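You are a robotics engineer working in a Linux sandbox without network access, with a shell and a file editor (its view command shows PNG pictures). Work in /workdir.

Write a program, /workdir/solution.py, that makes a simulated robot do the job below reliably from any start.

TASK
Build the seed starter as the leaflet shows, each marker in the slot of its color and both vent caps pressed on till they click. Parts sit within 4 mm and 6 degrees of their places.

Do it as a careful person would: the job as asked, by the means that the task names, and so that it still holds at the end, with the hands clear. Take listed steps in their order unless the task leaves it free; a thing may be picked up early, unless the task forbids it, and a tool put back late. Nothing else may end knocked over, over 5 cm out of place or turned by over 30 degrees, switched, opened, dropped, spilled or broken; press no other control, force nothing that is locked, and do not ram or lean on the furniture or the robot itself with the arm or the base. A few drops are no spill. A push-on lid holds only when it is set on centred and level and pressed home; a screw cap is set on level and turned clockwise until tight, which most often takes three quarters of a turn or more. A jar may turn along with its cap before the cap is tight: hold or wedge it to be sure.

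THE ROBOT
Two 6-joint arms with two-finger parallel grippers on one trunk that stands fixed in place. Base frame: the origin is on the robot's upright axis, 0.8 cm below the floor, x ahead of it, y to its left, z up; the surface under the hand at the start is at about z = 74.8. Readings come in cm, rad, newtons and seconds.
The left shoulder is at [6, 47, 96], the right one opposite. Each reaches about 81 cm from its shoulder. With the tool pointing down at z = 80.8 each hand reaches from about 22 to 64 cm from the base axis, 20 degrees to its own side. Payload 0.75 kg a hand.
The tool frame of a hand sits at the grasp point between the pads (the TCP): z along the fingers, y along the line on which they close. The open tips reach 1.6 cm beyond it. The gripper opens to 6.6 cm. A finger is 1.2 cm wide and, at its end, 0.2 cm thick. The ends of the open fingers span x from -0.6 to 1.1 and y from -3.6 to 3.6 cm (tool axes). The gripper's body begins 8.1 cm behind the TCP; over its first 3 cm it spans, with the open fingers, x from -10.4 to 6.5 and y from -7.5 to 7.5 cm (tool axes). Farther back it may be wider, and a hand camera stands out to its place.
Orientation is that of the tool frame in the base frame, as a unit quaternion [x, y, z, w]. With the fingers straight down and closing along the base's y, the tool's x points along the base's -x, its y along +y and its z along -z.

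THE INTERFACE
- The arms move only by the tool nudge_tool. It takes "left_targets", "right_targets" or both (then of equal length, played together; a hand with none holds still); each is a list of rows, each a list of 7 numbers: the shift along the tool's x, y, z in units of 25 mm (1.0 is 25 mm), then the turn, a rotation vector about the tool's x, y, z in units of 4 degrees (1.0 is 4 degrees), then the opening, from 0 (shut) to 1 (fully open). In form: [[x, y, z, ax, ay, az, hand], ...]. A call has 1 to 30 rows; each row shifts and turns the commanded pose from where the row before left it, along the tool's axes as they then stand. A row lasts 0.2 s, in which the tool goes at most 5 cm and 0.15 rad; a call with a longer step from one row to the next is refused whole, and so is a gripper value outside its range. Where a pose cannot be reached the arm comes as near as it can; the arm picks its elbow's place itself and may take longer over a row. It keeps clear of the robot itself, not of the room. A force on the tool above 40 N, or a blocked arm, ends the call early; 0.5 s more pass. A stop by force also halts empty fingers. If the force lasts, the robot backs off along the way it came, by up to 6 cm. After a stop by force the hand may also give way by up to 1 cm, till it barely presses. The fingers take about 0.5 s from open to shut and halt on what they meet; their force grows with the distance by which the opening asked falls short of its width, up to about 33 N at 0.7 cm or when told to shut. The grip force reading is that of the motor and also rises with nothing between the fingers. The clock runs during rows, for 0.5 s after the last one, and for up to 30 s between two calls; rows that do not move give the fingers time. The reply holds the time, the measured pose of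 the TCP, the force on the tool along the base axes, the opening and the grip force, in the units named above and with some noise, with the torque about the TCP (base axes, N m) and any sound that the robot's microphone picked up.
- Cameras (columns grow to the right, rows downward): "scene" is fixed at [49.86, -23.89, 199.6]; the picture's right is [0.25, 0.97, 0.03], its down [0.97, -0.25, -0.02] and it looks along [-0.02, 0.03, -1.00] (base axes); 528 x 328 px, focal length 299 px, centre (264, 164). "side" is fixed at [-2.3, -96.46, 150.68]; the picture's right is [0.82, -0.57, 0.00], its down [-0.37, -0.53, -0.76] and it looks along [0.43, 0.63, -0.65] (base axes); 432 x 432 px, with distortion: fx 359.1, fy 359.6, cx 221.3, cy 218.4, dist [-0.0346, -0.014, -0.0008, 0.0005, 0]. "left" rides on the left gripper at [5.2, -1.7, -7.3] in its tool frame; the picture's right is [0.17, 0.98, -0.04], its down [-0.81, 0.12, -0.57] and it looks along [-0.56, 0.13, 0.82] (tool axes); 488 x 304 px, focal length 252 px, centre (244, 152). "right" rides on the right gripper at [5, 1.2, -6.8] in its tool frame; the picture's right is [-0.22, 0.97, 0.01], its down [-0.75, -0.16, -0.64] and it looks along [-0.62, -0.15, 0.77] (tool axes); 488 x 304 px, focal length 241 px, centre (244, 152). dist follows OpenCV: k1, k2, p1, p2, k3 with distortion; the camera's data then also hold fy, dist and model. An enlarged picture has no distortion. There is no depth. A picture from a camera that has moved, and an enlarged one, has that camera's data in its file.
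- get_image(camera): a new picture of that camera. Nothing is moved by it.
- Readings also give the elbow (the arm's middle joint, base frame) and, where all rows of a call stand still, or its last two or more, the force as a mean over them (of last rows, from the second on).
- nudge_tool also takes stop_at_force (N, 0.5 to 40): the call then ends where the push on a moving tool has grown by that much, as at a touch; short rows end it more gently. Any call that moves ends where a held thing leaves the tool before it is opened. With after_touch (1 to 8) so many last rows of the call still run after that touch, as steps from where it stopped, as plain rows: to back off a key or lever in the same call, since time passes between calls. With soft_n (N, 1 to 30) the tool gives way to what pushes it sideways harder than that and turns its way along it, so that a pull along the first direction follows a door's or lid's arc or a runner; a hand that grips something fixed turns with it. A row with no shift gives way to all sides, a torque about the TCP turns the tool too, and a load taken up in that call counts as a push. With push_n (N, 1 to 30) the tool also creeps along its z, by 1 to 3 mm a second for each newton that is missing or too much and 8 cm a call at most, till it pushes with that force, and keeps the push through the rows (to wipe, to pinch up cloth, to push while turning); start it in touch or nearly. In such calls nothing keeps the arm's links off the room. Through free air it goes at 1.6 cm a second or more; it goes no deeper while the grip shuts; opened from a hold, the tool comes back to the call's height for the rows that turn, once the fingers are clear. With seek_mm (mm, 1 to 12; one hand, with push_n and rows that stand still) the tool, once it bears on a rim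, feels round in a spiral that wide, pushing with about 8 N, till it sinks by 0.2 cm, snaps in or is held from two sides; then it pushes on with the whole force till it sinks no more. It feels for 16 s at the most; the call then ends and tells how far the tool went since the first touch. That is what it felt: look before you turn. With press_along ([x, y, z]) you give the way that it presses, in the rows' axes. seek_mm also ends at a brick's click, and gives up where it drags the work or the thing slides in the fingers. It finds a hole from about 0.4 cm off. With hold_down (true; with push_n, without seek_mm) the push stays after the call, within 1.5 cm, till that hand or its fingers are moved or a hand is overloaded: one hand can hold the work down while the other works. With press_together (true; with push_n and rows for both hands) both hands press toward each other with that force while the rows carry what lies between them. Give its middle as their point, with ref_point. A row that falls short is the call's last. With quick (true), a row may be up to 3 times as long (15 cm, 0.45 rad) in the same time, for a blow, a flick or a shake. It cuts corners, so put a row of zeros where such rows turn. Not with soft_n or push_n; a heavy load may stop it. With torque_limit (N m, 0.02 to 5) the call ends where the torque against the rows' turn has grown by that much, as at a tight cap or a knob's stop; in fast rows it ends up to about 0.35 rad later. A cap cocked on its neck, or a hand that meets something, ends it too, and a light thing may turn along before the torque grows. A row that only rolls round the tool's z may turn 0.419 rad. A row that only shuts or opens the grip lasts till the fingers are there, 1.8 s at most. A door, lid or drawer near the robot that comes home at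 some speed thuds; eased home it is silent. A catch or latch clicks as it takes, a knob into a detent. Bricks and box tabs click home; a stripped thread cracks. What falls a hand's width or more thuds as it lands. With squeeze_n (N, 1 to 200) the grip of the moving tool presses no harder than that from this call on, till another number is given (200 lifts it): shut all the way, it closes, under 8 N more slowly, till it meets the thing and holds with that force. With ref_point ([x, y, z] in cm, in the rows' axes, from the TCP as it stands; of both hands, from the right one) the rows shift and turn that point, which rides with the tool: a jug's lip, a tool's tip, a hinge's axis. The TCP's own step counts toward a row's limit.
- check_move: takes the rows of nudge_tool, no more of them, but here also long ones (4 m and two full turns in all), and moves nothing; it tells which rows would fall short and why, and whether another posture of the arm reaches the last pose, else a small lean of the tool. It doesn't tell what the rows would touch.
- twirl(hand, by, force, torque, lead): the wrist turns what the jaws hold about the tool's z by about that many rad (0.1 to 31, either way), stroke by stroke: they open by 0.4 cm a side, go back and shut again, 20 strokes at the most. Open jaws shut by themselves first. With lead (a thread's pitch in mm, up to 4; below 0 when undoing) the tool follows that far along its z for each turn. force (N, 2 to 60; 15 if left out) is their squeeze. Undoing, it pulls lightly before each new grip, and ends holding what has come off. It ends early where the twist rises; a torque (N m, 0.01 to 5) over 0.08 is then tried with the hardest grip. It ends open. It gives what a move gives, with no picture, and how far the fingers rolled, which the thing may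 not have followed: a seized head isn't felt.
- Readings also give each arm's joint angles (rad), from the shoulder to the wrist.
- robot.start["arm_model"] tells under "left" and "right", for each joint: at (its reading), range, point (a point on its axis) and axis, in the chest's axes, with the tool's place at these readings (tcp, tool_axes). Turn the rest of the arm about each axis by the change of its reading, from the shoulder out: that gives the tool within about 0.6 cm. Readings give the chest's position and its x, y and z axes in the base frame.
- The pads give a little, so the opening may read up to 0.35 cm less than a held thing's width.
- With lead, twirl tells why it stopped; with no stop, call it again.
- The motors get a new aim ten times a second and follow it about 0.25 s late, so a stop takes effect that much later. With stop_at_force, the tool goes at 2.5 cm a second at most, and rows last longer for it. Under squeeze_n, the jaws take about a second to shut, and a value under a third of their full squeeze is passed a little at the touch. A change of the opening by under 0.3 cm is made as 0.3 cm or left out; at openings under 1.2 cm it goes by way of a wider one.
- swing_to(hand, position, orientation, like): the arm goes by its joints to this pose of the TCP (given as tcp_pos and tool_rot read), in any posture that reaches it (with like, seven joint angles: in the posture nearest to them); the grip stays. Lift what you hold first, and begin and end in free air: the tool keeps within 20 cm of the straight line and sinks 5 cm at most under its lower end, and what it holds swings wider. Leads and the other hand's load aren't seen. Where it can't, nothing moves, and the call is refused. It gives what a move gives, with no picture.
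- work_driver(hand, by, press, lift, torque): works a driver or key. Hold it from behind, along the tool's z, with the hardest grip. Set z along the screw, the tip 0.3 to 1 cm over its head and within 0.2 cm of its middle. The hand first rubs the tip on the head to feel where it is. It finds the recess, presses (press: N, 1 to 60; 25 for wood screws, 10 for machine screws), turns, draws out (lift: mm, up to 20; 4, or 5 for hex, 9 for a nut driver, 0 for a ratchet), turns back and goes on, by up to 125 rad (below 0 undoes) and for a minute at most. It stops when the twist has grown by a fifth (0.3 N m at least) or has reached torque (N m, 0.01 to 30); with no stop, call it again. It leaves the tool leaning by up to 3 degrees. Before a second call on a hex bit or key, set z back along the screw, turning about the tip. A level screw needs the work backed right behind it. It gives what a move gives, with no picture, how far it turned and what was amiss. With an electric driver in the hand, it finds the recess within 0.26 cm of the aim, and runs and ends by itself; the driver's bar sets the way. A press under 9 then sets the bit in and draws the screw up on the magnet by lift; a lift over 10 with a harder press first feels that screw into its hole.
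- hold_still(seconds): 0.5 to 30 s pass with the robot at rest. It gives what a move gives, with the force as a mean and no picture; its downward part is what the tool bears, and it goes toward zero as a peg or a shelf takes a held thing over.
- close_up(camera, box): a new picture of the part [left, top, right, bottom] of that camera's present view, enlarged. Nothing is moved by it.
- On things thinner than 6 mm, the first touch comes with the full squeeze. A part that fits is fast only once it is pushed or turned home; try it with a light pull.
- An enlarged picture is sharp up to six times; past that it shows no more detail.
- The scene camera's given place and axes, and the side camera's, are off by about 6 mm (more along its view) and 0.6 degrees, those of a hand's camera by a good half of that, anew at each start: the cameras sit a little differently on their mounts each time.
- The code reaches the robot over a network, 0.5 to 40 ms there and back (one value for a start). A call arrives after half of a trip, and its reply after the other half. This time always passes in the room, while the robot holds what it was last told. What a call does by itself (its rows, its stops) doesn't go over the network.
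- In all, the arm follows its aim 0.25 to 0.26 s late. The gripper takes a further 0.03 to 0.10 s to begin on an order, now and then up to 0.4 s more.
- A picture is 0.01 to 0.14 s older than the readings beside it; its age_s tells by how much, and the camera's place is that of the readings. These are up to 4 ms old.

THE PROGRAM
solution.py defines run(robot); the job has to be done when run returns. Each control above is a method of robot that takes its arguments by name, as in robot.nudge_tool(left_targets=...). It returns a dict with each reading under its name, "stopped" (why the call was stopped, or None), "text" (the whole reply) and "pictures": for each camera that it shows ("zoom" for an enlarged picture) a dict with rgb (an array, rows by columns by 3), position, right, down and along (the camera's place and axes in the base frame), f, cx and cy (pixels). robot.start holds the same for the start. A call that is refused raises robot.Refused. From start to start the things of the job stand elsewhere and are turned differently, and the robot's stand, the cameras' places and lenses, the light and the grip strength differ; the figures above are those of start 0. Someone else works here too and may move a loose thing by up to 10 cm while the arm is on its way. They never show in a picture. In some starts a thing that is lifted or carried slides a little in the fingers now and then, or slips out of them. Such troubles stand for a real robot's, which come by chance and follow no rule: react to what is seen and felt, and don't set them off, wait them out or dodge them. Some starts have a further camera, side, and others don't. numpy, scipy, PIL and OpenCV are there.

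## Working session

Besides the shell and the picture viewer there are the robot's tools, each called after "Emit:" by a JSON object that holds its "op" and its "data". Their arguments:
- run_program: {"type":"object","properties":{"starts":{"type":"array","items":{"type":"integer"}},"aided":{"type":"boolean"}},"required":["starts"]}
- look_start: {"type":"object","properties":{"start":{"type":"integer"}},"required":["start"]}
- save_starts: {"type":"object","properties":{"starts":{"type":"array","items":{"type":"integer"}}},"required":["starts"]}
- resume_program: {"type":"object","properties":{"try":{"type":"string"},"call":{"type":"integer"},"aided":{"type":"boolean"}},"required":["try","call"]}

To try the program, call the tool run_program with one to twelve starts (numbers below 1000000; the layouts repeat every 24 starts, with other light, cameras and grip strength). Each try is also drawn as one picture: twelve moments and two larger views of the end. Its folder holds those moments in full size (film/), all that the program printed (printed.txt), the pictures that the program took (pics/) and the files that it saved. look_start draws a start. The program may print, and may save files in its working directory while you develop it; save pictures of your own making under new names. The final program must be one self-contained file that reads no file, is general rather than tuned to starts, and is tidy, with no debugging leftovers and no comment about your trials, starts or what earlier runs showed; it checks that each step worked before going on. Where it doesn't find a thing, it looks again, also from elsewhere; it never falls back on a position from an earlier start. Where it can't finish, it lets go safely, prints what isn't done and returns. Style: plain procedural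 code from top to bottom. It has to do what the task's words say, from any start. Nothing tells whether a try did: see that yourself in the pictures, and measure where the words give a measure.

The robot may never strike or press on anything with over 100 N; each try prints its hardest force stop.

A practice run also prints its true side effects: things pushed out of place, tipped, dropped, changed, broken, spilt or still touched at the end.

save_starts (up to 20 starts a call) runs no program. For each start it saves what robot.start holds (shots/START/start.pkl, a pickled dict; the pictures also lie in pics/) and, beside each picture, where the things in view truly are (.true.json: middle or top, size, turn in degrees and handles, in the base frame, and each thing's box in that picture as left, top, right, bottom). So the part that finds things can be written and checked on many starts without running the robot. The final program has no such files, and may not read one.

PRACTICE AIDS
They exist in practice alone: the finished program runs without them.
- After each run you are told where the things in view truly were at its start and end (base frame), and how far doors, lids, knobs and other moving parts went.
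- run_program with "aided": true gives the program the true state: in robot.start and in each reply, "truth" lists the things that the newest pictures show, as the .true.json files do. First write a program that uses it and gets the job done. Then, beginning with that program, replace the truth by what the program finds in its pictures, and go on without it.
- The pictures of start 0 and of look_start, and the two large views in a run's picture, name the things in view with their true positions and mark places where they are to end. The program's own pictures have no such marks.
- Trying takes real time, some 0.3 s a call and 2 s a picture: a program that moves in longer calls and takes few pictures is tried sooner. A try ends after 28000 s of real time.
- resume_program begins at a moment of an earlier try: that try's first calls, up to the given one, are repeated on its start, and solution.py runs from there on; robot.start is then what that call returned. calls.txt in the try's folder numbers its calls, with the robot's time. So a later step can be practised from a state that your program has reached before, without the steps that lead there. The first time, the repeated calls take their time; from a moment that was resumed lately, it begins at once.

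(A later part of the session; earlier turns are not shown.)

```bash
cd /workdir && cat src/i_job.py src/y_run.py
```

```text
# ---------------------------------------------------------------- taking and setting parts

SQUEEZE = {"pot": 14}
# How far above its seat a part may come to rest and still be in, and the offsets of one try after another.
GAPS = {"leg": 0.4, "deck": 0.35, "pot": 0.4, "marker": 0.7, "dome": 0.25, "cap": 0.5}
SCATTER = 0.1 * np.array([(0, 0), (0, 0), (1, 0), (-1, 0), (0, 0.8), (0, -0.8), (0, 0), (2, 0), (-2, 0), (1, 0.8), (-1, -0.8),
                          (-1, 0.8), (1, -0.8), (3, 0), (-3, 0), (0, 1.6), (0, -1.6)])
STIFFNESS = np.array([43, 280, 227, 10, 80, 10]) * 100.0


def spot(world, arm, thing, radius):
    """Measure a loose thing with the hand's camera. Tells whether it is there."""
    T, kind = thing["pose"], thing["kind"]
    round_one = kind in AMOUNTS and tilt_of(T) < 0.5
    tilt = 0.06 if kind == "marker" else 0.006
    slack = (radius, radius, 0.3 if kind in LARGE else 0.12, tilt, tilt, 0.002 if round_one else 0.08)
    shape = showing(world, thing) if kind == "marker" and tilt_of(T) < 0.5 else shape_of(world, thing)
    found = locate(look(world, arm), shiny(shape) if radius < 1 else shape, T, slack, radius, pivot=pose(T[:3, 3]))
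    if found["share"] > 0.45:
        thing["pose"] = found["pose"]
    return found["share"] > 0.45


def holding(arm):
    return arm["width"] > max(arm["gauge"] - 0.6, 0.25 * arm["gauge"])


def merit(found):
    return found["count"] * (2 - 1 / max(found["share"], 0.1))


def inspect_load(world, arm, pictures, sunk=False):
    """Measure how the load sits in the fingers; from then on it hides what lies behind it in these pictures."""
    tool, shape = tool_at(arm), shiny((showing if sunk else shape_of)(world, arm["load"]))
    pinch, slack = tool @ pose(PINCH), np.array([0.08, 0.025, 0.06, 0.012, 0.05, 0.012])
    found = locate(pictures, shape, tool @ arm["hold"], slack, pivot=pinch)
    if arm["load"]["kind"] != "marker":
        slid = locate(pictures, shape, tool @ arm["hold"], 5 * slack, 1, np.arange(-0.4, 0.41, 0.05), 1, pinch)
        found = slid if slid["count"] * slid["share"] > 1.4 * found["count"] * found["share"] else found
    elif not sunk:
        swung = [locate(pictures, shape, pinch @ swivel(turn, 1) @ pose(-PINCH) @ arm["hold"], slack, pivot=pinch) for turn in np.arange(-0.56, 0.6, 0.08)]
        found = max([found] + [other for other in swung if merit(other) > 1.05 * merit(found) + 2], key=merit)
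    if found["share"] > 0.4:
        arm["hold"] = inv(tool) @ found["pose"]
    for picture in pictures:
        hide(picture, shape, tool @ arm["hold"])
    return holding(arm) and found["share"] > 0.4


def relax(arm):
    """Let the motors aim at where the joints are, so that the hand presses on nothing."""
    arm["direction"] = 0
    send(arm, [arm["q"] + lead(arm, arm["q"], 0)] * 2)


def press(arm, force):
    """Aim the motors so far beyond where the joints are that the pinch bears down with this force."""
    nudged = carry_all(forward(arm, arm["q"] + 1e-3 * np.eye(6)), PINCH[None])[:, 0]
    give = -force * (nudged - carry(forward(arm, arm["q"]), PINCH))[:, 2] / 1e-3 / STIFFNESS
    aim = arm["q"] + lead(arm, arm["q"], np.clip(give / 0.004, -1, 1)) + give
    return send(arm, [*np.linspace(arm["aim"], aim, 7)[1:], aim])


def let_go(world, arm):
    """Open the jaws and back off; the load is noted where it was held."""
    thing, width = arm["load"], jaw_width(arm)
    relax(arm)
    if thing:
        thing["pose"], arm["load"] = tool_at(arm) @ arm["hold"], None
        world["things"].append(thing)
    set_grip(arm, width + 1.2)
    glide(arm, tool_at(arm) @ HOVER)
    return thing


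def pick(world, plan):
    arm, thing, grip = plan["arm"], plan["thing"], plan["grip"]
    arm["opening"] = min(plan["width"] + 1.8, FULL_OPENING)
    if not travel(world, arm, thing["pose"] @ grip @ HOVER):
        return False
    for distance, radius in ((1.8, 2.0), (0.0, 0.5)):
        if not spot(world, arm, thing, radius):
            forget(world, thing)
            return False
        settle(arm, thing["pose"] @ grip @ pose(-distance * UP), 0.2 + distance / 10)
    set_grip(arm, 0.0, SQUEEZE.get(thing["kind"], 200))
    arm["gauge"] = plan["width"]
    if not holding(arm) or arm["width"] > arm["gauge"] + 0.3:
        let_go(world, arm)
        return False
    hold = inv(tool_at(arm)) @ thing["pose"]
    arm.update(load=thing, sounds=[], hold=pose(-carry(hold @ grip, PINCH) * [0, 1, 0]) @ hold)
    forget(world, thing)
    return True


def best_turn(world, arm, T, lift):
    """Among the poses that are like T for the load, the one to which this arm can best bring it as it is held."""
    options = T @ symmetries(arm["load"]["kind"])
    poses = options @ inv(arm["hold"])
    cost = hand_cost(arm, height_maps(world), poses, arm["gauge"] + 0.8, lift).clip(0, 20) + strain(arm, poses).clip(0, 20)
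    return options[(cost + size(turn_of(inv(tool_at(arm)) @ poses)) / 10).argmin()]


def set_down(world, arm, T):
    """Stand the load on the table."""
    T = best_turn(world, arm, T, 3)
    if not (travel(world, arm, raised(T, 1.5) @ inv(arm["hold"])) and inspect_load(world, arm, look(world, arm))):
        return False
    settle(arm, raised(T, 1) @ inv(arm["hold"]), 0.3)
    shift(arm, -(gap_to(arm, T) + 0.25) * UP)
    let_go(world, arm)["pose"] = T
    return True


def mouth_shape(world, thing):
    makers = {"leg": socket_shape, "pot": hole_shape, "cap": ring_shape}
    shape = slot_shape(thing["colour"]) if thing["kind"] == "marker" else makers[thing["kind"]]()
    return moved(shape, flat(0, 0, -SEATS[thing["kind"]][2] * world["scale"]), world["scale"])


def spot_host(world, picture, host, seat):
    """Measure with a hand's camera the part that has this seat. Gives its level pose as that arm sees it, or None."""
    T = pose_of(host)
    hide_built(world, picture, host)
    found = locate([picture], with_pots(world, host), T, (1, 1, 0.2, 0.008, 0.008, 0.03), 1.5, pivot=T @ pose(seat[:3, 3]))
    return flat(*carry(found["pose"], seat[:3, 3]), yaw_of(found["pose"])) @ pose(-seat[:3, 3]) if found["share"] > 0.4 else None


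def seat_from_hand(world, arm, host, seat, sunk=False):
    """Measure a small load and its seat with the hand's camera. Gives the seat's pose as this arm sees it, or None."""
    thing = arm["load"]
    wide, near = look(world, arm, carry(pose_of(host) @ seat, (SEATS[thing["kind"]][3] + 0.8) * UP))
    unscreened = dict(near, screens=[])
    T = spot_host(world, wide, host, seat) if inspect_load(world, arm, [wide, near], sunk) or sunk else None
    if T is None:
        return None
    put(host, raised(T, (pose_of(host) - T)[2, 3]))
    hide_built(world, near, host)
    mouth = mouth_shape(world, thing)
    found = locate([near], mouth, T @ seat, (0.1, 0.1, 0.04, 0.001, 0.001, 0.003))
    target = found["pose"] if found["share"] > 0.5 else T @ seat
    gaping = sunk and thing["kind"] == "marker" and locate([unscreened], mouth[-1:], target, [0.001] * 6)["share"] > 0.6
    return None if gaping else target


def scout(world, plan):
    """A large part will hide its seat from the hand that holds it, so that hand has a look at the seat beforehand."""
    arm, host = plan["arm"], all_of(world, SEATS[plan["thing"]["kind"]][0])[0]
    views = raised(plan["place"] @ symmetries(plan["thing"]["kind"]) @ plan["grip"], 2) @ HOVER
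    view = views[strain(arm, views).argmin()]
    view = next((T for T in (view @ pose((4, 0, -5)), view @ pose((2, 0, -2))) if np.isfinite(strain(arm, T))), view)
    T = spot_host(world, look(world, arm)[0], host, np.eye(4)) if travel(world, arm, view) else None
    arm["offset"] = np.eye(4) if T is None else T @ inv(pose_of(host))


def seat_from_above(world, arm, host, seat):
    """Measure a large load, and make sure from above that its seat has stayed. Gives the seat's pose as this arm sees it, or None."""
    if not inspect_load(world, arm, look(world, arm)):
        return None
    held, before = tool_at(arm) @ arm["hold"], pose_of(host)
    picture = look_down(world, arm, before[:3, 3])
    hide(picture, [dict(part, corners=part["corners"] * 1.04) for part in shape_of(world, arm["load"])], held)
    if not recheck(world, picture, host):
        return None
    if apart(before, pose_of(host)) < 0.4:
        put(host, before)
    return arm["offset"] @ pose_of(host) @ seat


def gap_to(arm, target):
    return (tool_at(arm) @ arm["hold"] - target)[2, 3]


def feel_in(arm, force):
    """Push down and feel around until the load sinks into its seat."""
    send(arm, [arm["aim"]] * 3, push_n=force, seek_mm=3, press_along=(-tool_at(arm)[2, :3]).tolist())


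def miss_of(arm, target):
    return twist(inv(target) @ tool_at(arm) @ arm["hold"])


def home_in(world, arm, foot, mouth, tolerance):
    """Bring the foot, a pose in the tool's frame, a little way through the mouth.

    The hand comes down again and again along one slanting way, on which no joint turns back, till it stops right over the mouth.
    """
    goal = mouth @ inv(foot)
    reach = carry(goal, -arm["links"][2] * UP) - arm["shoulder"]
    outward = unit(reach * [1, 1, 0])
    sinking = outward * max(0, reach[2]) / size(reach[:2]) - UP
    way, drift = sinking + (outward + np.cross(UP, outward)) / 3, sinking + 0.12 * outward
    if not step_over(world, arm, pose(-1.3 * sinking) @ goal):
        return False
    for attempt, height in enumerate([0.8] + [0.35] * 11):
        start, *path = (angles_for(arm, pose(-height * drift - back * way) @ goal) for back in (0, 0.5, 1, 1, 0.67, 0.33, 0))
        if not follow(arm, path, start=start):
            return False
        left = (tool_at(arm) @ foot - mouth)[:3, 3]
        if size(left + left[2] * drift) < tolerance + 0.005 * attempt and 0.1 < left[2] < 0.6:
            done = shift(arm, (left[2] + 0.55) * sinking)
            _say('   pecks', attempt + 1, 'bite', twist(inv(mouth) @ tool_at(arm) @ foot)[:3], arm["force"].round())
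            return done
        if attempt > 1 and size(left) > 1.2:
            break
    _say('   NOT HOMED', attempt, left)
    return False


def lower_into(world, arm, target):
    """Set the load into its seat; if it lands on the rim, feel for the way in. Tells whether it is down."""
    kind = arm["load"]["kind"]
    depth = SEATS[kind][3] * world["scale"]
    if not (step_over(world, arm, raised(target, APPROACH[kind]) @ inv(arm["hold"]))
            and home_in(world, arm, arm["hold"], raised(target, depth), 0.15 if kind == "pot" else 0.055)):
        return False
    if gap_to(arm, target) < depth - 0.25:
        glide(arm, raised(target, -0.4) @ inv(arm["hold"]), stride=0.7, touching=True)
        _say('   down', miss_of(arm, target)[:3], arm["force"].round())
    for attempt in range(0 if kind == "marker" else 3):
        level = gap_to(arm, target)
        if holding(arm) and (level > GAPS[kind] or (kind, attempt) == ("dome", 0)):
            feel_in(arm, 10)
            _say('   felt', miss_of(arm, target), arm["force"].round())
            if gap_to(arm, target) > level - 0.15:
                break
    return holding(arm) and gap_to(arm, target) < GAPS[kind]


def lookout(world, arm, host, seat):
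    """A tool pose near the seat at which the load leaves the seat, or the part that has it, in view."""
    thing, target = arm["load"], pose_of(host) @ seat
    goal = raised(target, APPROACH[thing["kind"]]) @ inv(arm["hold"])
    x, y = np.mgrid[-7:7.1, -7:7.1:0.5].reshape(2, -1)
    offsets = carry(swivel(yaw_of(target)), np.c_[x, y, 0 * x])
    options = flat(*offsets.T) @ goal
    cost = strain(arm, options).clip(0, 20) / 4
    if thing["kind"] in LARGE:
        cost += size(offsets - 7 * unit((arm["shoulder"] - goal[:3, 3]) * [1, 1, 0])) / 10 - size(offsets).clip(0, 7) / 5
    else:
        view = dict(arm["view"], screens=[])
        hide(view, finger_shape(arm["gauge"], 7.5) + moved(shape_of(world, thing), arm["hold"]), np.eye(4))
        pixels = project(view, carry_all(inv(options) @ target, np.vstack([part["corners"][::3] for part in mouth_shape(world, thing)])))
        shown = np.all([within(view, pixels, 15)] + [outside(screen, pixels) > 6 for screen in view["screens"]], axis=0)
        cost += 0.08 * size(offsets) - shown.mean(1) - 0.05 * (thing["kind"] == "marker") * np.sign(seat[1, 3]) * offsets @ pose_of(host)[:3, 1]
    goal = options[cost.argmin()]
    return raised(goal, max(0, 0.8 - headroom(height_maps(world)[1], goal, hand_points(world, arm))))


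def line_up(world, arm, host, seat):
    """Hold the load near its seat and measure both. Gives the seat's pose as this arm sees it, or None."""
    target, measure = None, seat_from_above if arm["load"]["kind"] in LARGE else seat_from_hand
    for _ in range(3):
        before = pose_of(host) @ seat @ inv(arm["hold"])
        if not (holding(arm) and step_over(world, arm, lookout(world, arm, host, seat))):
            return None
        target = measure(world, arm, host, seat)
        if target is None:
            recheck(world, look_down(world, arm, pose_of(host)[:3, 3]), host, 12)
        elif apart(before, target @ inv(arm["hold"])) < 1:
            break
    return target


def is_seated(world, arm, host, seat, target):
    """Before letting go, make sure by sight that the load is down in its seat."""
    kind = arm["load"]["kind"]
    if kind in LARGE:
        inspect_load(world, arm, look(world, arm))
    else:
        target = seat_from_hand(world, arm, host, seat, sunk=True)
    _say('   seated', target is not None and miss_of(arm, target))
    return target is not None and gap_to(arm, target) < GAPS[kind] + 0.1 and size(miss_of(arm, target)[:2]) < (0.9 if kind in LARGE else 0.5)


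def confirm(world, arm, thing, host, seat):
    """Measure a part that the hand has let go, if need be from more sides. Tells whether it is in this seat."""
    start, kind = tool_at(arm), thing["kind"]
    shape = shiny(showing(world, thing))
    for aside in (3.5, -3.5, 0) if kind == "marker" else (0, 3.5, -3.5):
        view = raised(start, abs(aside) / 3) @ pose((0, aside, 0))
        if aside and not (np.isfinite(strain(arm, view)) and glide(arm, view)):
            continue
        picture = look(world, arm)[0]
        slack = (0.3, 0.3, 0.3, 0.04, 0.04, 0.04)
        found = max((locate([picture], shape, thing["pose"] @ swivel(turn, 0), slack, radius)
                     for turn, radius in [(0, 0), (0, 0.7)] + [(-0.08, 0), (0.08, 0)] * (kind == "marker")), key=merit)
        hide(picture, shape, found["pose"])
        T = arm["offset"] @ pose_of(host) if kind in LARGE else spot_host(world, picture, host, seat)
        if found["share"] > 0.45 and T is not None:
            miss = inv(T @ seat) @ found["pose"]
            _say('   confirm', found["share"], miss[:3, 3], tilt_of(miss))
            if size(miss[:2, 3]) < (1.0 if kind in LARGE else 0.5) and miss[2, 3] < 0.6 and tilt_of(miss) < 0.2:
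                thing["pose"] = found["pose"]
                return True
    return False


def press_home(world, arm, cap, host, seat):
    """Press a cap with the shut fingertips. Tells whether it has clicked and has not popped off again."""
    opening, lookout_pose = arm["opening"], tool_at(arm)
    for _ in range(3):
        tip = np.array([0.3 - np.clip(5 * lookout_pose[2, 0], -0.5, 0.5), 0, 1.6])
        top = pose(carry(cap["pose"], 1.37 * world["scale"] * UP))
        set_grip(arm, 0.0)
        if home_in(world, arm, pose(tip, -turn_of(lookout_pose)), top, 0.1):
            for force in (8, 13, 18, 23, 28, 32):
                if (force > 8 and arm["sounds"][-1:] not in ([], ["pop"])) or not press(arm, force) or carry(tool_at(arm), tip)[2] < top[2, 3] - 1.1:
                    break
                _say('   pressed', carry(tool_at(arm), tip) - top[:3, 3], arm["force"].round())
        relax(arm)
        glide(arm, raised(tool_at(arm), 1.5))
        arm["opening"] = opening
        glide(arm, lookout_pose)
        if not confirm(world, arm, cap, host, seat):
            break
        if arm["sounds"][-1:] not in ([], ["pop"]):
            break
    return arm["sounds"][-1:] not in ([], ["pop"])


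def place(world, arm, number):
    """Build the load into the seat with this number. Tells whether that worked."""
    thing, kind = arm["load"], arm["load"]["kind"]
    host = all_of(world, SEATS[kind][0])[0]
    for x, y in SCATTER[:None if kind == "marker" else 6]:
        seat = inv(pose_of(host)) @ best_turn(world, arm, pose_of(host) @ seat_poses(world, kind)[number], APPROACH[kind])
        target = line_up(world, arm, host, seat)
        if target is None:
            return False
        if lower_into(world, arm, target @ flat(x, y, 0)) and is_seated(world, arm, host, seat, target):
            let_go(world, arm)
            done = confirm(world, arm, thing, host, seat) and (kind != "cap" or press_home(world, arm, thing, host, seat))
            if done:
                thing.update(host=host, seat=seat, number=number)
            return done
        relax(arm)
        glide(arm, raised(tool_at(arm), max(0, APPROACH[kind] - gap_to(arm, target))), stride=0.9)
    return False


def open_seats(world, kind):
    return [number for number in range(len(SEATS[kind][1])) if number not in [thing["number"] for thing in all_of(world, kind) if thing.get("host")]]


def put_back(world, arm):
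    """Stand whatever the hand still holds on the nearest free spot."""
    if not holding(arm):
        arm["load"] = None
    if arm["load"]:
        maps = height_maps(world)
        spots = free_spots(world, arm["load"], maps)
        poses = spots[:, None] @ symmetries(arm["load"]["kind"]) @ inv(arm["hold"])
        cost = hand_cost(arm, maps, poses, arm["gauge"] + 1.8, 3).min(1).clip(0, 20) + size((spots - tool_at(arm))[:, :2, 3]) / 30
        if not (len(spots) and set_down(world, arm, spots[cost.argmin()])):
            send(arm, [angles_for(arm, raised(tool_at(arm), world["table"] + 2 - tool_at(arm)[2, 3]))], stop_at_force=12)
            forget(world, let_go(world, arm))


def carry_out(world, plan):
    arm = plan["arm"]
    if plan["thing"]["kind"] in LARGE and plan["number"] is not None:
        scout(world, plan)
    done = (pick(world, plan) and glide(arm, raised(tool_at(arm), 2.6), stride=0.9) and inspect_load(world, arm, look(world, arm))
            and (set_down(world, arm, plan["place"]) if plan["number"] is None else place(world, arm, plan["number"])))
    if not done:
        put_back(world, arm)
    return done


def slide(world, plan):
    """Draw the reservoir over the table by its rim."""
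    arm = plan["arm"]
    if not pick(world, plan):
        return False
    follow(arm, paced(arm, np.array([tool_at(arm), *(raised(plan["way"][1:], 0.25) @ inv(arm["hold"]))]), 0.9), touching=True)
    _say('   slid', twist(inv(plan["way"][-1]) @ tool_at(arm) @ arm["hold"]), arm["force"].round())
    glide(arm, raised(tool_at(arm), -0.3), touching=True)
    let_go(world, arm)
    return True


def bring_within_reach(world):
    """Slide the reservoir to where the arms reach all its seats, clearing the way first. Tells whether it was there already."""
    here = all_of(world, "reservoir")[0]["pose"]
    plan = None if size(here[:2, 3] - world["site"]) < 2 else plan_site(world)
    world["reserved"][:] = 0
    if not plan:
        world["site"] = here[:2, 3]
        return True
    for T in plan["way"]:
        paint(world["reserved"], carry(T, block(15, 11.5, [0])), 1)
    for thing in plan["blocking"]:
        relay = plan_relay(world, thing, [raised(plan["way"][-1], 8)])
        if not (np.isfinite(relay["cost"]) and carry_out(world, relay)):
            return False
    if slide(world, plan):
        world["site"] = plan["way"][-1][:2, 3]
    return False


def fill_seats(world, kind):
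    for _ in range(6):
        survey(world)
        if kind in ("leg", "deck") and not bring_within_reach(world):
            continue
        while open_seats(world, kind):
            plan = plan_next(world, kind, open_seats(world, kind))
            if not (plan and carry_out(world, plan)):
                break
        else:
            return True
    return False


def run(robot):
    world = {"robot": robot, "arms": [make_arm(robot, side) for side in ("left", "right")], "things": [], "decoys": [],
             "scene": make_picture(robot.start["pictures"]["scene"]), "table": TABLE_GUESS, "scale": 1.0,
             "errors": np.zeros(2 * len(ARM_DOUBT) + len(SCENE_DOUBT)), "room": np.full(MAP_CELLS, TABLE_GUESS + 15, np.float32),
             "reserved": np.zeros(MAP_CELLS, np.uint8), "site": np.full(2, np.inf)}
    get_bearings(world)
    all(fill_seats(world, kind) for kind in SEATS if open_seats(world, kind)) and survey(world)
```

```bash
cd /workdir && cat src/c_vision.py src/d_survey.py
```

```text
# ---------------------------------------------------------------- fitting shapes to pictures

SHARP_EDGE = 0.06


def make_picture(data):
    u, _, vt = np.linalg.svd(np.column_stack([data["right"], data["down"], data["along"]]))
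    place = pose(data["position"])
    place[:3, :3] = u @ vt
    rgb = np.asarray(data["rgb"], np.float32)
    hue = colour_space(cv2.GaussianBlur(rgb, (0, 0), 0.7))
    return {"rgb": rgb, "hue": hue, "tones": {"any": hue}, "screens": [],
            "f": data["f"], "centre": np.array([data["cx"], data["cy"]]) - 0.5, "read": place, "place": place}


def colour_space(rgb):
    """Red against green, yellow against blue, and a little lightness, all in logarithms."""
    return np.log(np.asarray(rgb, np.float32) + 12) @ np.float32([[1, 0.4, 0.15], [-1, 0.4, 0.15], [0, -0.8, 0.15]])


def likeness(picture, tone):
    if tone not in picture["tones"]:
        colour, weight = TONES[tone]
        gloom = (tone == "pale") * (2.0 - picture["hue"][..., 2]).clip(0)
        picture["tones"][tone] = -size((picture["hue"] - colour_space(colour)) * np.float32([1, 1, weight])) - gloom
    return picture["tones"][tone]


def project(picture, points):
    seen = carry(inv(picture["place"]), points)
    return picture["centre"] + picture["f"] * seen[..., :2] / np.maximum(seen[..., 2:], 0.3)


def ray_hit(picture, pixels, height):
    rays = np.insert((np.asarray(pixels, float) - picture["centre"]) / picture["f"], 2, 1, axis=-1) @ picture["place"][:3, :3].T
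    return picture["place"][:3, 3] + rays * (height - picture["place"][2, 3]) / rays[..., 2:]


def sample(image, pixels):
    pixels = pixels.astype(np.float32)
    return cv2.remap(image, pixels[..., 0], pixels[..., 1], cv2.INTER_LINEAR, borderMode=cv2.BORDER_REPLICATE)


def within(picture, pixels, margin=3):
    return ((pixels > margin) & (pixels < np.array(picture["rgb"].shape[1::-1]) - 1 - margin)).all(-1)


def silhouette(picture, T, corners):
    """Outline of a convex piece: its corners in order, their pixels, and the outward normals of its sides."""
    corners = corners[carry(inv(picture["place"]) @ T, corners)[:, 2] > 0.8]
    if len(corners) < 3:
        return None
    pixels = project(picture, carry(T, corners))
    order = cv2.convexHull(pixels.astype(np.float32), returnPoints=False)[:, 0]
    sides = np.roll(pixels[order], -1, 0) - pixels[order]
    return corners[order], pixels[order], unit(sides[:, ::-1] * [1, -1])


def outside(outline, pixels):
    return (pixels @ outline[2].T - (outline[1] * outline[2]).sum(1)).max(-1)


def hide(picture, shape, T):
    """Note that this shape stands in front of whatever else is sought in the picture."""
    picture["screens"] += filter(None, (silhouette(picture, T, part["corners"]) for part in shape))


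def trace(picture, shape, T, spacing=5.0):
    """Points along the visible edges of a shape: place in the shape, pixel, outward normal, index of the piece."""
    outlines = [silhouette(picture, T, part["corners"]) for part in shape]
    eye = carry(inv(T), picture["place"][:3, 3])
    found = [(np.zeros((0, 3)), np.zeros((0, 2)), np.zeros((0, 2)), np.zeros(0, int))]
    for index, (part, outline) in enumerate(zip(shape, outlines)):
        if outline is None or part["tone"] is None:
            continue
        corners, pixels, normals = outline
        run = np.r_[0, np.cumsum(np.linalg.norm(np.roll(pixels, -1, 0) - pixels, axis=1))]
        count = int(np.clip(run[-1] / spacing, 10, 400))
        at = np.interp((np.arange(count) + 0.5) / count * run[-1], run, np.arange(len(run)))
        side = np.minimum(at.astype(int), len(corners) - 1)
        points = corners[side] + (np.roll(corners, -1, 0) - corners)[side] * (at - side)[:, None]
        pixels = project(picture, carry(T, points))
        keep = within(picture, pixels)
        if not keep.any():
            continue
        for other, cover in zip(shape, outlines):
            if other is not part and cover is not None and other["rank"] >= max(part["rank"], 1) and not other["through"]:
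                if other["facing"] is None or (eye - other["corners"][0]) @ other["facing"] > 0:
                    keep &= outside(cover, pixels) > 0.7
        if part["through"] and outlines[index + part["through"]] is not None:
            keep &= outside(outlines[index + part["through"]], pixels) < 0.2
        for screen in picture["screens"]:
            keep &= outside(screen, pixels) > picture["f"] / 100
        found.append((points[keep], pixels[keep], normals[side][keep], np.full(keep.sum(), index)))
    return [np.concatenate(column) for column in zip(*found)]


def find_edges(picture, shape, pixels, normals, pieces, reach):
    """How far out along each normal the piece's tone ends, and how sharply."""
    steps = np.arange(-reach - 2.5, reach + 2.6, 0.5)
    lines = pixels[:, None] + steps[:, None] * normals[:, None]
    tones = np.array([part["tone"] for part in shape])[pieces]
    fall = np.zeros((len(lines), len(steps) - 10), np.float32)
    for tone in set(tones):
        profile = sample(likeness(picture, tone), lines[tones == tone])
        drop = profile[:, 2:-8] - profile[:, 8:-2]
        fall[tones == tone] = size(drop) if tone == "any" else drop
    best = np.argmax(np.sqrt(np.maximum(fall, 0)) * np.exp(-0.4 * (steps[5:-5] / reach) ** 2), axis=1)
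    rows, near = np.arange(len(best)), best[:, None] + np.arange(11)
    colours = sample(picture["rgb"], lines[rows[:, None], near])
    change = (np.diff(colours, axis=1) * unit(colours[:, 8] - colours[:, 2])[:, None]).sum(-1).clip(1e-3) ** 2
    return (change * (steps[near[:, :-1]] + 0.25)).sum(1) / change.sum(1), fall[rows, best]


def fit(pictures, shape, T, slack, reaches=(6, 3, 2), guess=None):
    """Pull a shape's edges onto the pictures. slack: how far it may be from guess, along and about its own axes."""
    guess = T if guess is None else guess
    prior = np.diag(np.array(slack, float) ** -2)
    result = {"pose": T, "share": 0.0, "count": 0, "weight": np.zeros((6, 6))}
    for reach in reaches:
        slopes, gaps, widths, falls = [], [], [], []
        for picture in pictures:
            points, pixels, normals, pieces = trace(picture, shape, T)
            if len(points):
                view = inv(picture["place"]) @ T
                seen = carry(view, points)
                zoom = picture["f"] / seen[:, 2]
                gap, fall = find_edges(picture, shape, pixels, normals, pieces, round(reach * max(1, np.median(zoom) / 35)))
                push = np.c_[normals, -(normals * seen[:, :2]).sum(1) / seen[:, 2]] * zoom[:, None] @ view[:3, :3]
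                slopes.append(np.c_[push, np.cross(points, push)])
                gaps.append(gap), widths.append(0.4 + 0.012 * zoom), falls.append(fall)
        if sum(map(len, gaps)) < 8:
            return dict(result, share=0.0, count=0)
        slopes, gaps, widths, falls = map(np.concatenate, (slopes, gaps, widths, falls))
        sharp = np.clip(falls / SHARP_EDGE - 0.5, 0, 1)
        step = np.zeros(6)
        for loose in (reach, reach / 2, reach / 3, reach / 4):
            miss = (gaps - slopes @ step) / widths
            trust = sharp / (1 + (miss / max(1.0, loose)) ** 2) ** 1.5 / widths ** 2
            trust *= min(0.5, 40 / (sharp.sum() + 1))
            weight = slopes.T @ (slopes * trust[:, None])
            step = np.linalg.solve(weight + prior, slopes.T @ (trust * gaps) + prior @ twist(inv(T) @ guess))
        T = T @ pose(step[:3], step[3:])
        matched = (abs(miss) < 2) & (falls > SHARP_EDGE)
        result = {"pose": T, "share": matched.mean(), "count": matched.sum(), "weight": weight}
    return result


def search(picture, shape, T, radius, turns=(0.0,), axis=2):
    """Coarse search: slide the shape by up to radius across one of its axes and try some turns about that axis."""
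    view = inv(picture["place"]) @ T
    points = trace(picture, shape, T, 12)[0]
    middle = points.mean(0) if len(points) else shape[0]["corners"].mean(0)
    zoom = picture["f"] / np.linalg.norm(carry(view, middle))
    count = int(np.clip(radius * zoom / 1.5, 2, 14))
    blur = max(1, round(0.6 * radius * zoom / count))
    grid = np.mgrid[-count:count + 1, -count:count + 1].reshape(2, -1).T / count
    grid = grid[(grid ** 2).sum(1) < 1.1]
    shifts = np.insert(grid * radius, axis, 0, axis=1) @ T[:3, :3].T
    slopes = {}
    for tone in {part["tone"] for part in shape} - {None}:
        if (tone, blur) not in picture["tones"]:
            soft = np.atleast_3d(cv2.GaussianBlur(likeness(picture, tone), (0, 0), blur))
            slope = np.stack(np.gradient(soft, axis=(1, 0)), -1) * np.float32(-2.5 * blur)
            picture["tones"][tone, blur] = np.take_along_axis(slope, size(slope).argmax(-1)[..., None, None], 2)[:, :, 0] if tone == "any" else slope[:, :, 0]
        slopes[tone] = picture["tones"][tone, blur]
    best, best_score = T, 0.0
    for turn in turns:
        turned = T @ swivel(turn, axis)
        points, _, normals, pieces = trace(picture, shape, turned, 12)
        if len(points) < 6:
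            continue
        pixels = project(picture, carry(turned, points)[:, None] + shifts)
        tones = np.array([part["tone"] for part in shape])[pieces]
        fall = np.zeros(pixels.shape[:2])
        for tone in set(tones):
            fall[tones == tone] = (sample(slopes[tone], pixels[tones == tone]) * normals[tones == tone, None]).sum(-1)
        fall[tones == "any"] = abs(fall[tones == "any"])
        score = (fall / (abs(fall) + 0.15) * within(picture, pixels)).mean(0) * (1 - 0.15 * (grid ** 2).sum(1))
        if score.max() > best_score:
            best, best_score = pose(shifts[score.argmax()]) @ turned, score.max()
    return best


def locate(pictures, shape, T, slack, radius=0.0, turns=(0.0,), axis=2, pivot=None):
    """Find a shape near the pose T. Search and slack go by the axes of the pivot, which is T if left out."""
    pivot = T if pivot is None else pivot
    local = inv(pivot) @ T
    shape = moved(shape, local)
    start = search(pictures[0], shape, pivot, radius, turns, axis) if radius else pivot
    found = fit(pictures, shape, start, slack, guess=pivot)
    return dict(found, pose=found["pose"] @ local)


# ---------------------------------------------------------------- finding everything from above

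CORNER, EXTENT, DOTS = np.array([12.0, -86.0]), (80, 156), 10
HUE_ANGLES = {"red": 0.05, "orange": 1.0, "yellow": 1.75, "lime": 3.05, "blue": -2.2, "pink": -1.2}


def top_view(tiles, table):
    """Join pictures taken from one place into one that looks straight down, with DOTS pixels to a cm of the table."""
    eye = tiles[0]["place"][:3, 3]
    x, y = np.mgrid[:EXTENT[0] * DOTS, :EXTENT[1] * DOTS].astype(np.float32) / DOTS
    ground = np.dstack([x + CORNER[0], y + CORNER[1], np.full_like(x, table)])
    rgb = np.zeros(ground.shape, np.float32)
    for tile in tiles:
        pixels = project(tile, ground)
        shown = within(tile, pixels, 0)
        rgb[shown] = sample(tile["rgb"], pixels)[shown]
    cy, cx = 0.5 + DOTS * (eye[:2] - CORNER)
    return make_picture({"rgb": rgb, "position": eye, "right": (0, 1, 0), "down": (1, 0, 0), "along": -UP,
                         "f": DOTS * (eye[2] - table), "cx": cx, "cy": cy})


def patches(mask, least_area):
    contours = cv2.findContours(mask, cv2.RETR_EXTERNAL, cv2.CHAIN_APPROX_SIMPLE)[0]
    return [contour for contour in contours if cv2.contourArea(contour) > least_area * DOTS ** 2]


def contrast_maps(view):
    """How much paler, darker and greener than the table each pixel is, and where the table is."""
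    hue = view["hue"]
    middle = (slice(23 * DOTS, 56 * DOTS, 4), slice(30 * DOTS, 125 * DOTS, 4))
    wood = np.median(hue[middle][view["rgb"][middle].min(-1) > 0], axis=0)
    toward_white = np.array([0, -0.05]) - wood[:2]
    pale = (hue[..., :2] - wood[:2]) @ np.float32(toward_white / (toward_white @ toward_white))
    dark = wood[2] - hue[..., 2]
    plain = (abs(pale + 0.2) < 0.65) & (abs(hue[..., 0] - wood[0]) < 0.13) & (abs(dark) < 0.25)
    plain = cv2.morphologyEx(plain.astype(np.uint8), cv2.MORPH_OPEN, np.ones((9, 9)))
    top = np.vstack(patches(plain, 40))
    view["table"] = cv2.dilate(cv2.fillConvexPoly(np.zeros_like(plain), cv2.convexHull(top), 1), np.ones((41, 41))) > 0
    view["dark"], view["plain"] = dark, plain
    view["paper"] = (pale > 0.4) & (dark < 0.1)
    view["pale"] = (0.7 * pale.clip(0, 1) * np.clip(3 - 10 * dark, 0, 1) + (3 * (cv2.blur(dark, (45, 45)) - dark)).clip(-0.1, 0.3))
    view["green"] = np.clip(2.5 * (min(wood[0] - 0.1, -0.03) - hue[..., 0]), 0, 1)
    view["clay"] = np.maximum(4 * (hue[..., 0] - wood[0] - 0.1), 4 * dark * (hue[..., 0] > wood[0] - 0.08)).clip(0, 1)


def peaks(image, allowed, radius, count):
    """Pixels at which blobs of about this radius stand out most."""
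    small = cv2.resize(image.astype(np.float32), None, fx=0.5, fy=0.5, interpolation=cv2.INTER_AREA)
    spots = cv2.GaussianBlur(small, (0, 0), 0.3 * radius * DOTS) - cv2.GaussianBlur(small, (0, 0), 0.8 * radius * DOTS)
    rows, columns = np.nonzero((spots == cv2.dilate(spots, np.ones((11, 11)))) & allowed[::2, ::2] & (spots > 0.02))
    return (2.0 * np.c_[columns, rows] + 0.5)[np.argsort(-spots[rows, columns])[:count]]


def covered(view, lumps, T):
    mask = np.zeros(view["rgb"].shape[:2], np.uint8)
    for corners in lumps:
        cv2.fillConvexPoly(mask, cv2.convexHull(np.int32(project(view, carry(T, corners)).round())), 1)
    return mask


def frame_guesses(world, view, kind):
    """Rough poses and sizes: the reservoir shows as a frame with one big hole, the deck as one with six small ones."""
    least, most, number = (180, 330, 1) if kind == "reservoir" else (10, 22, 6)
    guesses = []
    for level in (0.1, 0.15, 0.22, 0.3):
        frame = view["dark"] + (kind == "reservoir") * view["green"] / 2 > level
        contours, tree = cv2.findContours(np.uint8(frame), cv2.RETR_CCOMP, cv2.CHAIN_APPROX_SIMPLE)
        holes = [(tree[0, k, 3], contour) for k, contour in enumerate(contours)
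                 if tree[0, k, 3] >= 0 and least < cv2.contourArea(contour) / DOTS ** 2 < most]
        for _, group in itertools.groupby(holes, key=lambda hole: hole[0]):
            group = [contour for _, contour in group]
            if abs(len(group) - number) <= 1:
                a, b, c, _ = ray_hit(view, cv2.boxPoints(cv2.minAreaRect(np.vstack(group))), world["table"])
                along = max(b - a, c - b, key=size)
                if 15.5 < size(along) < 21.5:
                    guesses.append((flat(*(a + c) / 2, np.arctan2(along[1], along[0])), size(along) / 18.7))
    return guesses


def find_scale(world, view):
    """The size of the parts: a model of the wrong size fits the reservoir only above or below the table."""
    best, height = (0, None), view["place"][2, 3]
    for guess, scale in frame_guesses(world, view, "reservoir"):
        found = locate([view], moved(reservoir_shape(), np.eye(4), scale), guess, (3, 3, 5, 0.002, 0.002, 0.1))
        if found["share"] > 0.4:
            best = max(best, (found["count"], scale * (height - world["table"]) / (height - found["pose"][2, 3])))
    return best[1]


def find_frame(world, view, thing):
    shape = shape_of(world, thing)
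    finds = [locate([view], shape, guess @ swivel(turn), (1, 1, 0.3, 0.002, 0.002, 0.1), 1.5, np.arange(-0.09, 0.1, 0.03))
             for guess, _ in frame_guesses(world, view, thing["kind"]) for turn in (0, np.pi)]
    return max((found for found in finds if found["share"] > 0.4), key=lambda found: found["count"], default=None)


def find_dome(world, view, free):
    shape, lid = shape_of(world, {"kind": "dome"}), 9 * world["scale"]
    finds = [locate([view], shape, flat(*ray_hit(view, pixel, world["table"] + lid) - lid * UP), (1, 1, 0.2, 0.002, 0.002, 9),
                    2.6, np.arange(-1.6, 1.6, 0.04)) for pixel in peaks(view["green"] * free, free, 1.3, 8)]
    return max((found for found in finds if found["share"] > 0.5), key=lambda found: found["count"], default=None)


def find_leaflet(world, view, free):
    """Corners of the leaflet as they show on the table."""
    paper = cv2.morphologyEx(np.uint8(view["paper"] & free), cv2.MORPH_OPEN, np.ones((5, 5)))
    ahead = project(view, np.array([76, -10, world["table"]])).tolist()
    sheet = max(patches(paper, 80), key=lambda patch: cv2.pointPolygonTest(patch, ahead, True), default=None)
    return None if sheet is None else ray_hit(view, cv2.convexHull(sheet)[:, 0], world["table"])


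def colour_maps(view, colours):
    """For each marker colour, how far each pixel stands out from its surroundings toward that hue."""
    change = (view["hue"] - colour_space(cv2.medianBlur(view["rgb"].astype(np.uint8), 41)))[..., :2]
    angle, strength = np.arctan2(change[..., 1], change[..., 0]), size(change)
    strength = strength ** 2 / (strength ** 2 + 0.25 ** 2)
    return {colour: np.float32(strength * np.exp(-(wrap(angle - HUE_ANGLES[colour]) / 0.6) ** 2)) for colour in colours}


def find_rack(world, view, free, colours):
    """The pose of the rack, and the number of the holder in which each colour stands, if it is there."""
    scale = world["scale"]
    level = world["table"] + (RACK_FLOOR + 4.5) * scale
    maps = {colour: cv2.blur(cv2.dilate(image * free, np.ones((5, 5))), (3, 3)) for colour, image in colour_maps(view, colours).items()}
    anchors = [ray_hit(view, pixel, level) for colour in colours for pixel in peaks(maps[colour], free, 1.0, 2)]
    best_score, best = 0.0, None
    for anchor, yaw, holder in itertools.product(anchors, np.arange(0, np.pi, 0.025), range(6)):
        along = np.array([np.cos(yaw), np.sin(yaw), 0]) * scale
        steps = (np.arange(6)[:, None] - holder) * RACK_PITCH + np.linspace(-1.4, 1.4, 7)
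        pixels = project(view, anchor + steps[..., None] * along)
        fits = np.sqrt([abs(sample(maps[colour], pixels).mean(1)) for colour in colours])
        rows, holders = linear_sum_assignment(-fits)
        if fits[rows, holders].sum() > best_score:
            best_score = fits[rows, holders].sum()
            middle = anchor + (2.5 - holder) * RACK_PITCH * along
            best = flat(*middle[:2], world["table"], yaw), {colours[r]: (h, fits[r, h]) for r, h in zip(rows, holders)}
    return best


def find_small(world, view, free, image, things, radius):
    """Try each kind of thing, in each way that it can rest, on the blobs of an image. Best finds first."""
    finds = []
    free = free & (cv2.blur(np.float32(view["plain"]), (121, 121)) > 0.2)
    for pixel in np.vstack([peaks(image, free, share * radius, 25) for share in (0.8, 0.45)]):
        if any(found["score"] > 0.5 and found["mask"][int(pixel[1]), int(pixel[0])] for found in finds):
            continue
        tries = []
        for thing in things:
            shape = shape_of(world, thing)
            for rest in RESTS[thing["kind"]]:
                rest, lying = sized(world, rest), tilt_of(rest) > 1
                middle = carry(rest, LUMPS[thing["kind"]][0])[:, 2].max() / 2
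                spot = flat(*ray_hit(view, pixel, world["table"] + middle) - middle * UP)
                found = locate([view], shape, spot @ rest, (1, 1, 0.05, 0.002, 0.002, 9 if lying else 0.002), radius,
                               np.arange(0, 6.2, 0.26) if lying else (0.0,), pivot=spot)
                inner = covered(view, [part["corners"] for part in shape], found["pose"])
                near = cv2.dilate(inner, np.ones((11, 11)))
                contrast = max(0.0, 0.05 + cv2.mean(image, inner)[0] - cv2.mean(image, near - inner)[0])
                on_table = 0.1 + cv2.mean(view["plain"], cv2.dilate(near, np.ones((41, 41))) - near)[0]
                score = found["share"] * (contrast * on_table) ** 0.2 * (0.85 if lying else 1)
                tries.append(dict(thing, pose=found["pose"], score=score, mask=inner))
        finds.append(max(tries, key=lambda found: found["score"]))
    kept, taken = [], np.zeros(image.shape, np.uint8)
    for found in sorted(finds, key=lambda found: -found["score"]):
        mask = found.pop("mask")
        if found["score"] > 0.3 and cv2.mean(taken, mask)[0] < 0.4:
            kept.append(found)
            taken |= mask
    return kept
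```

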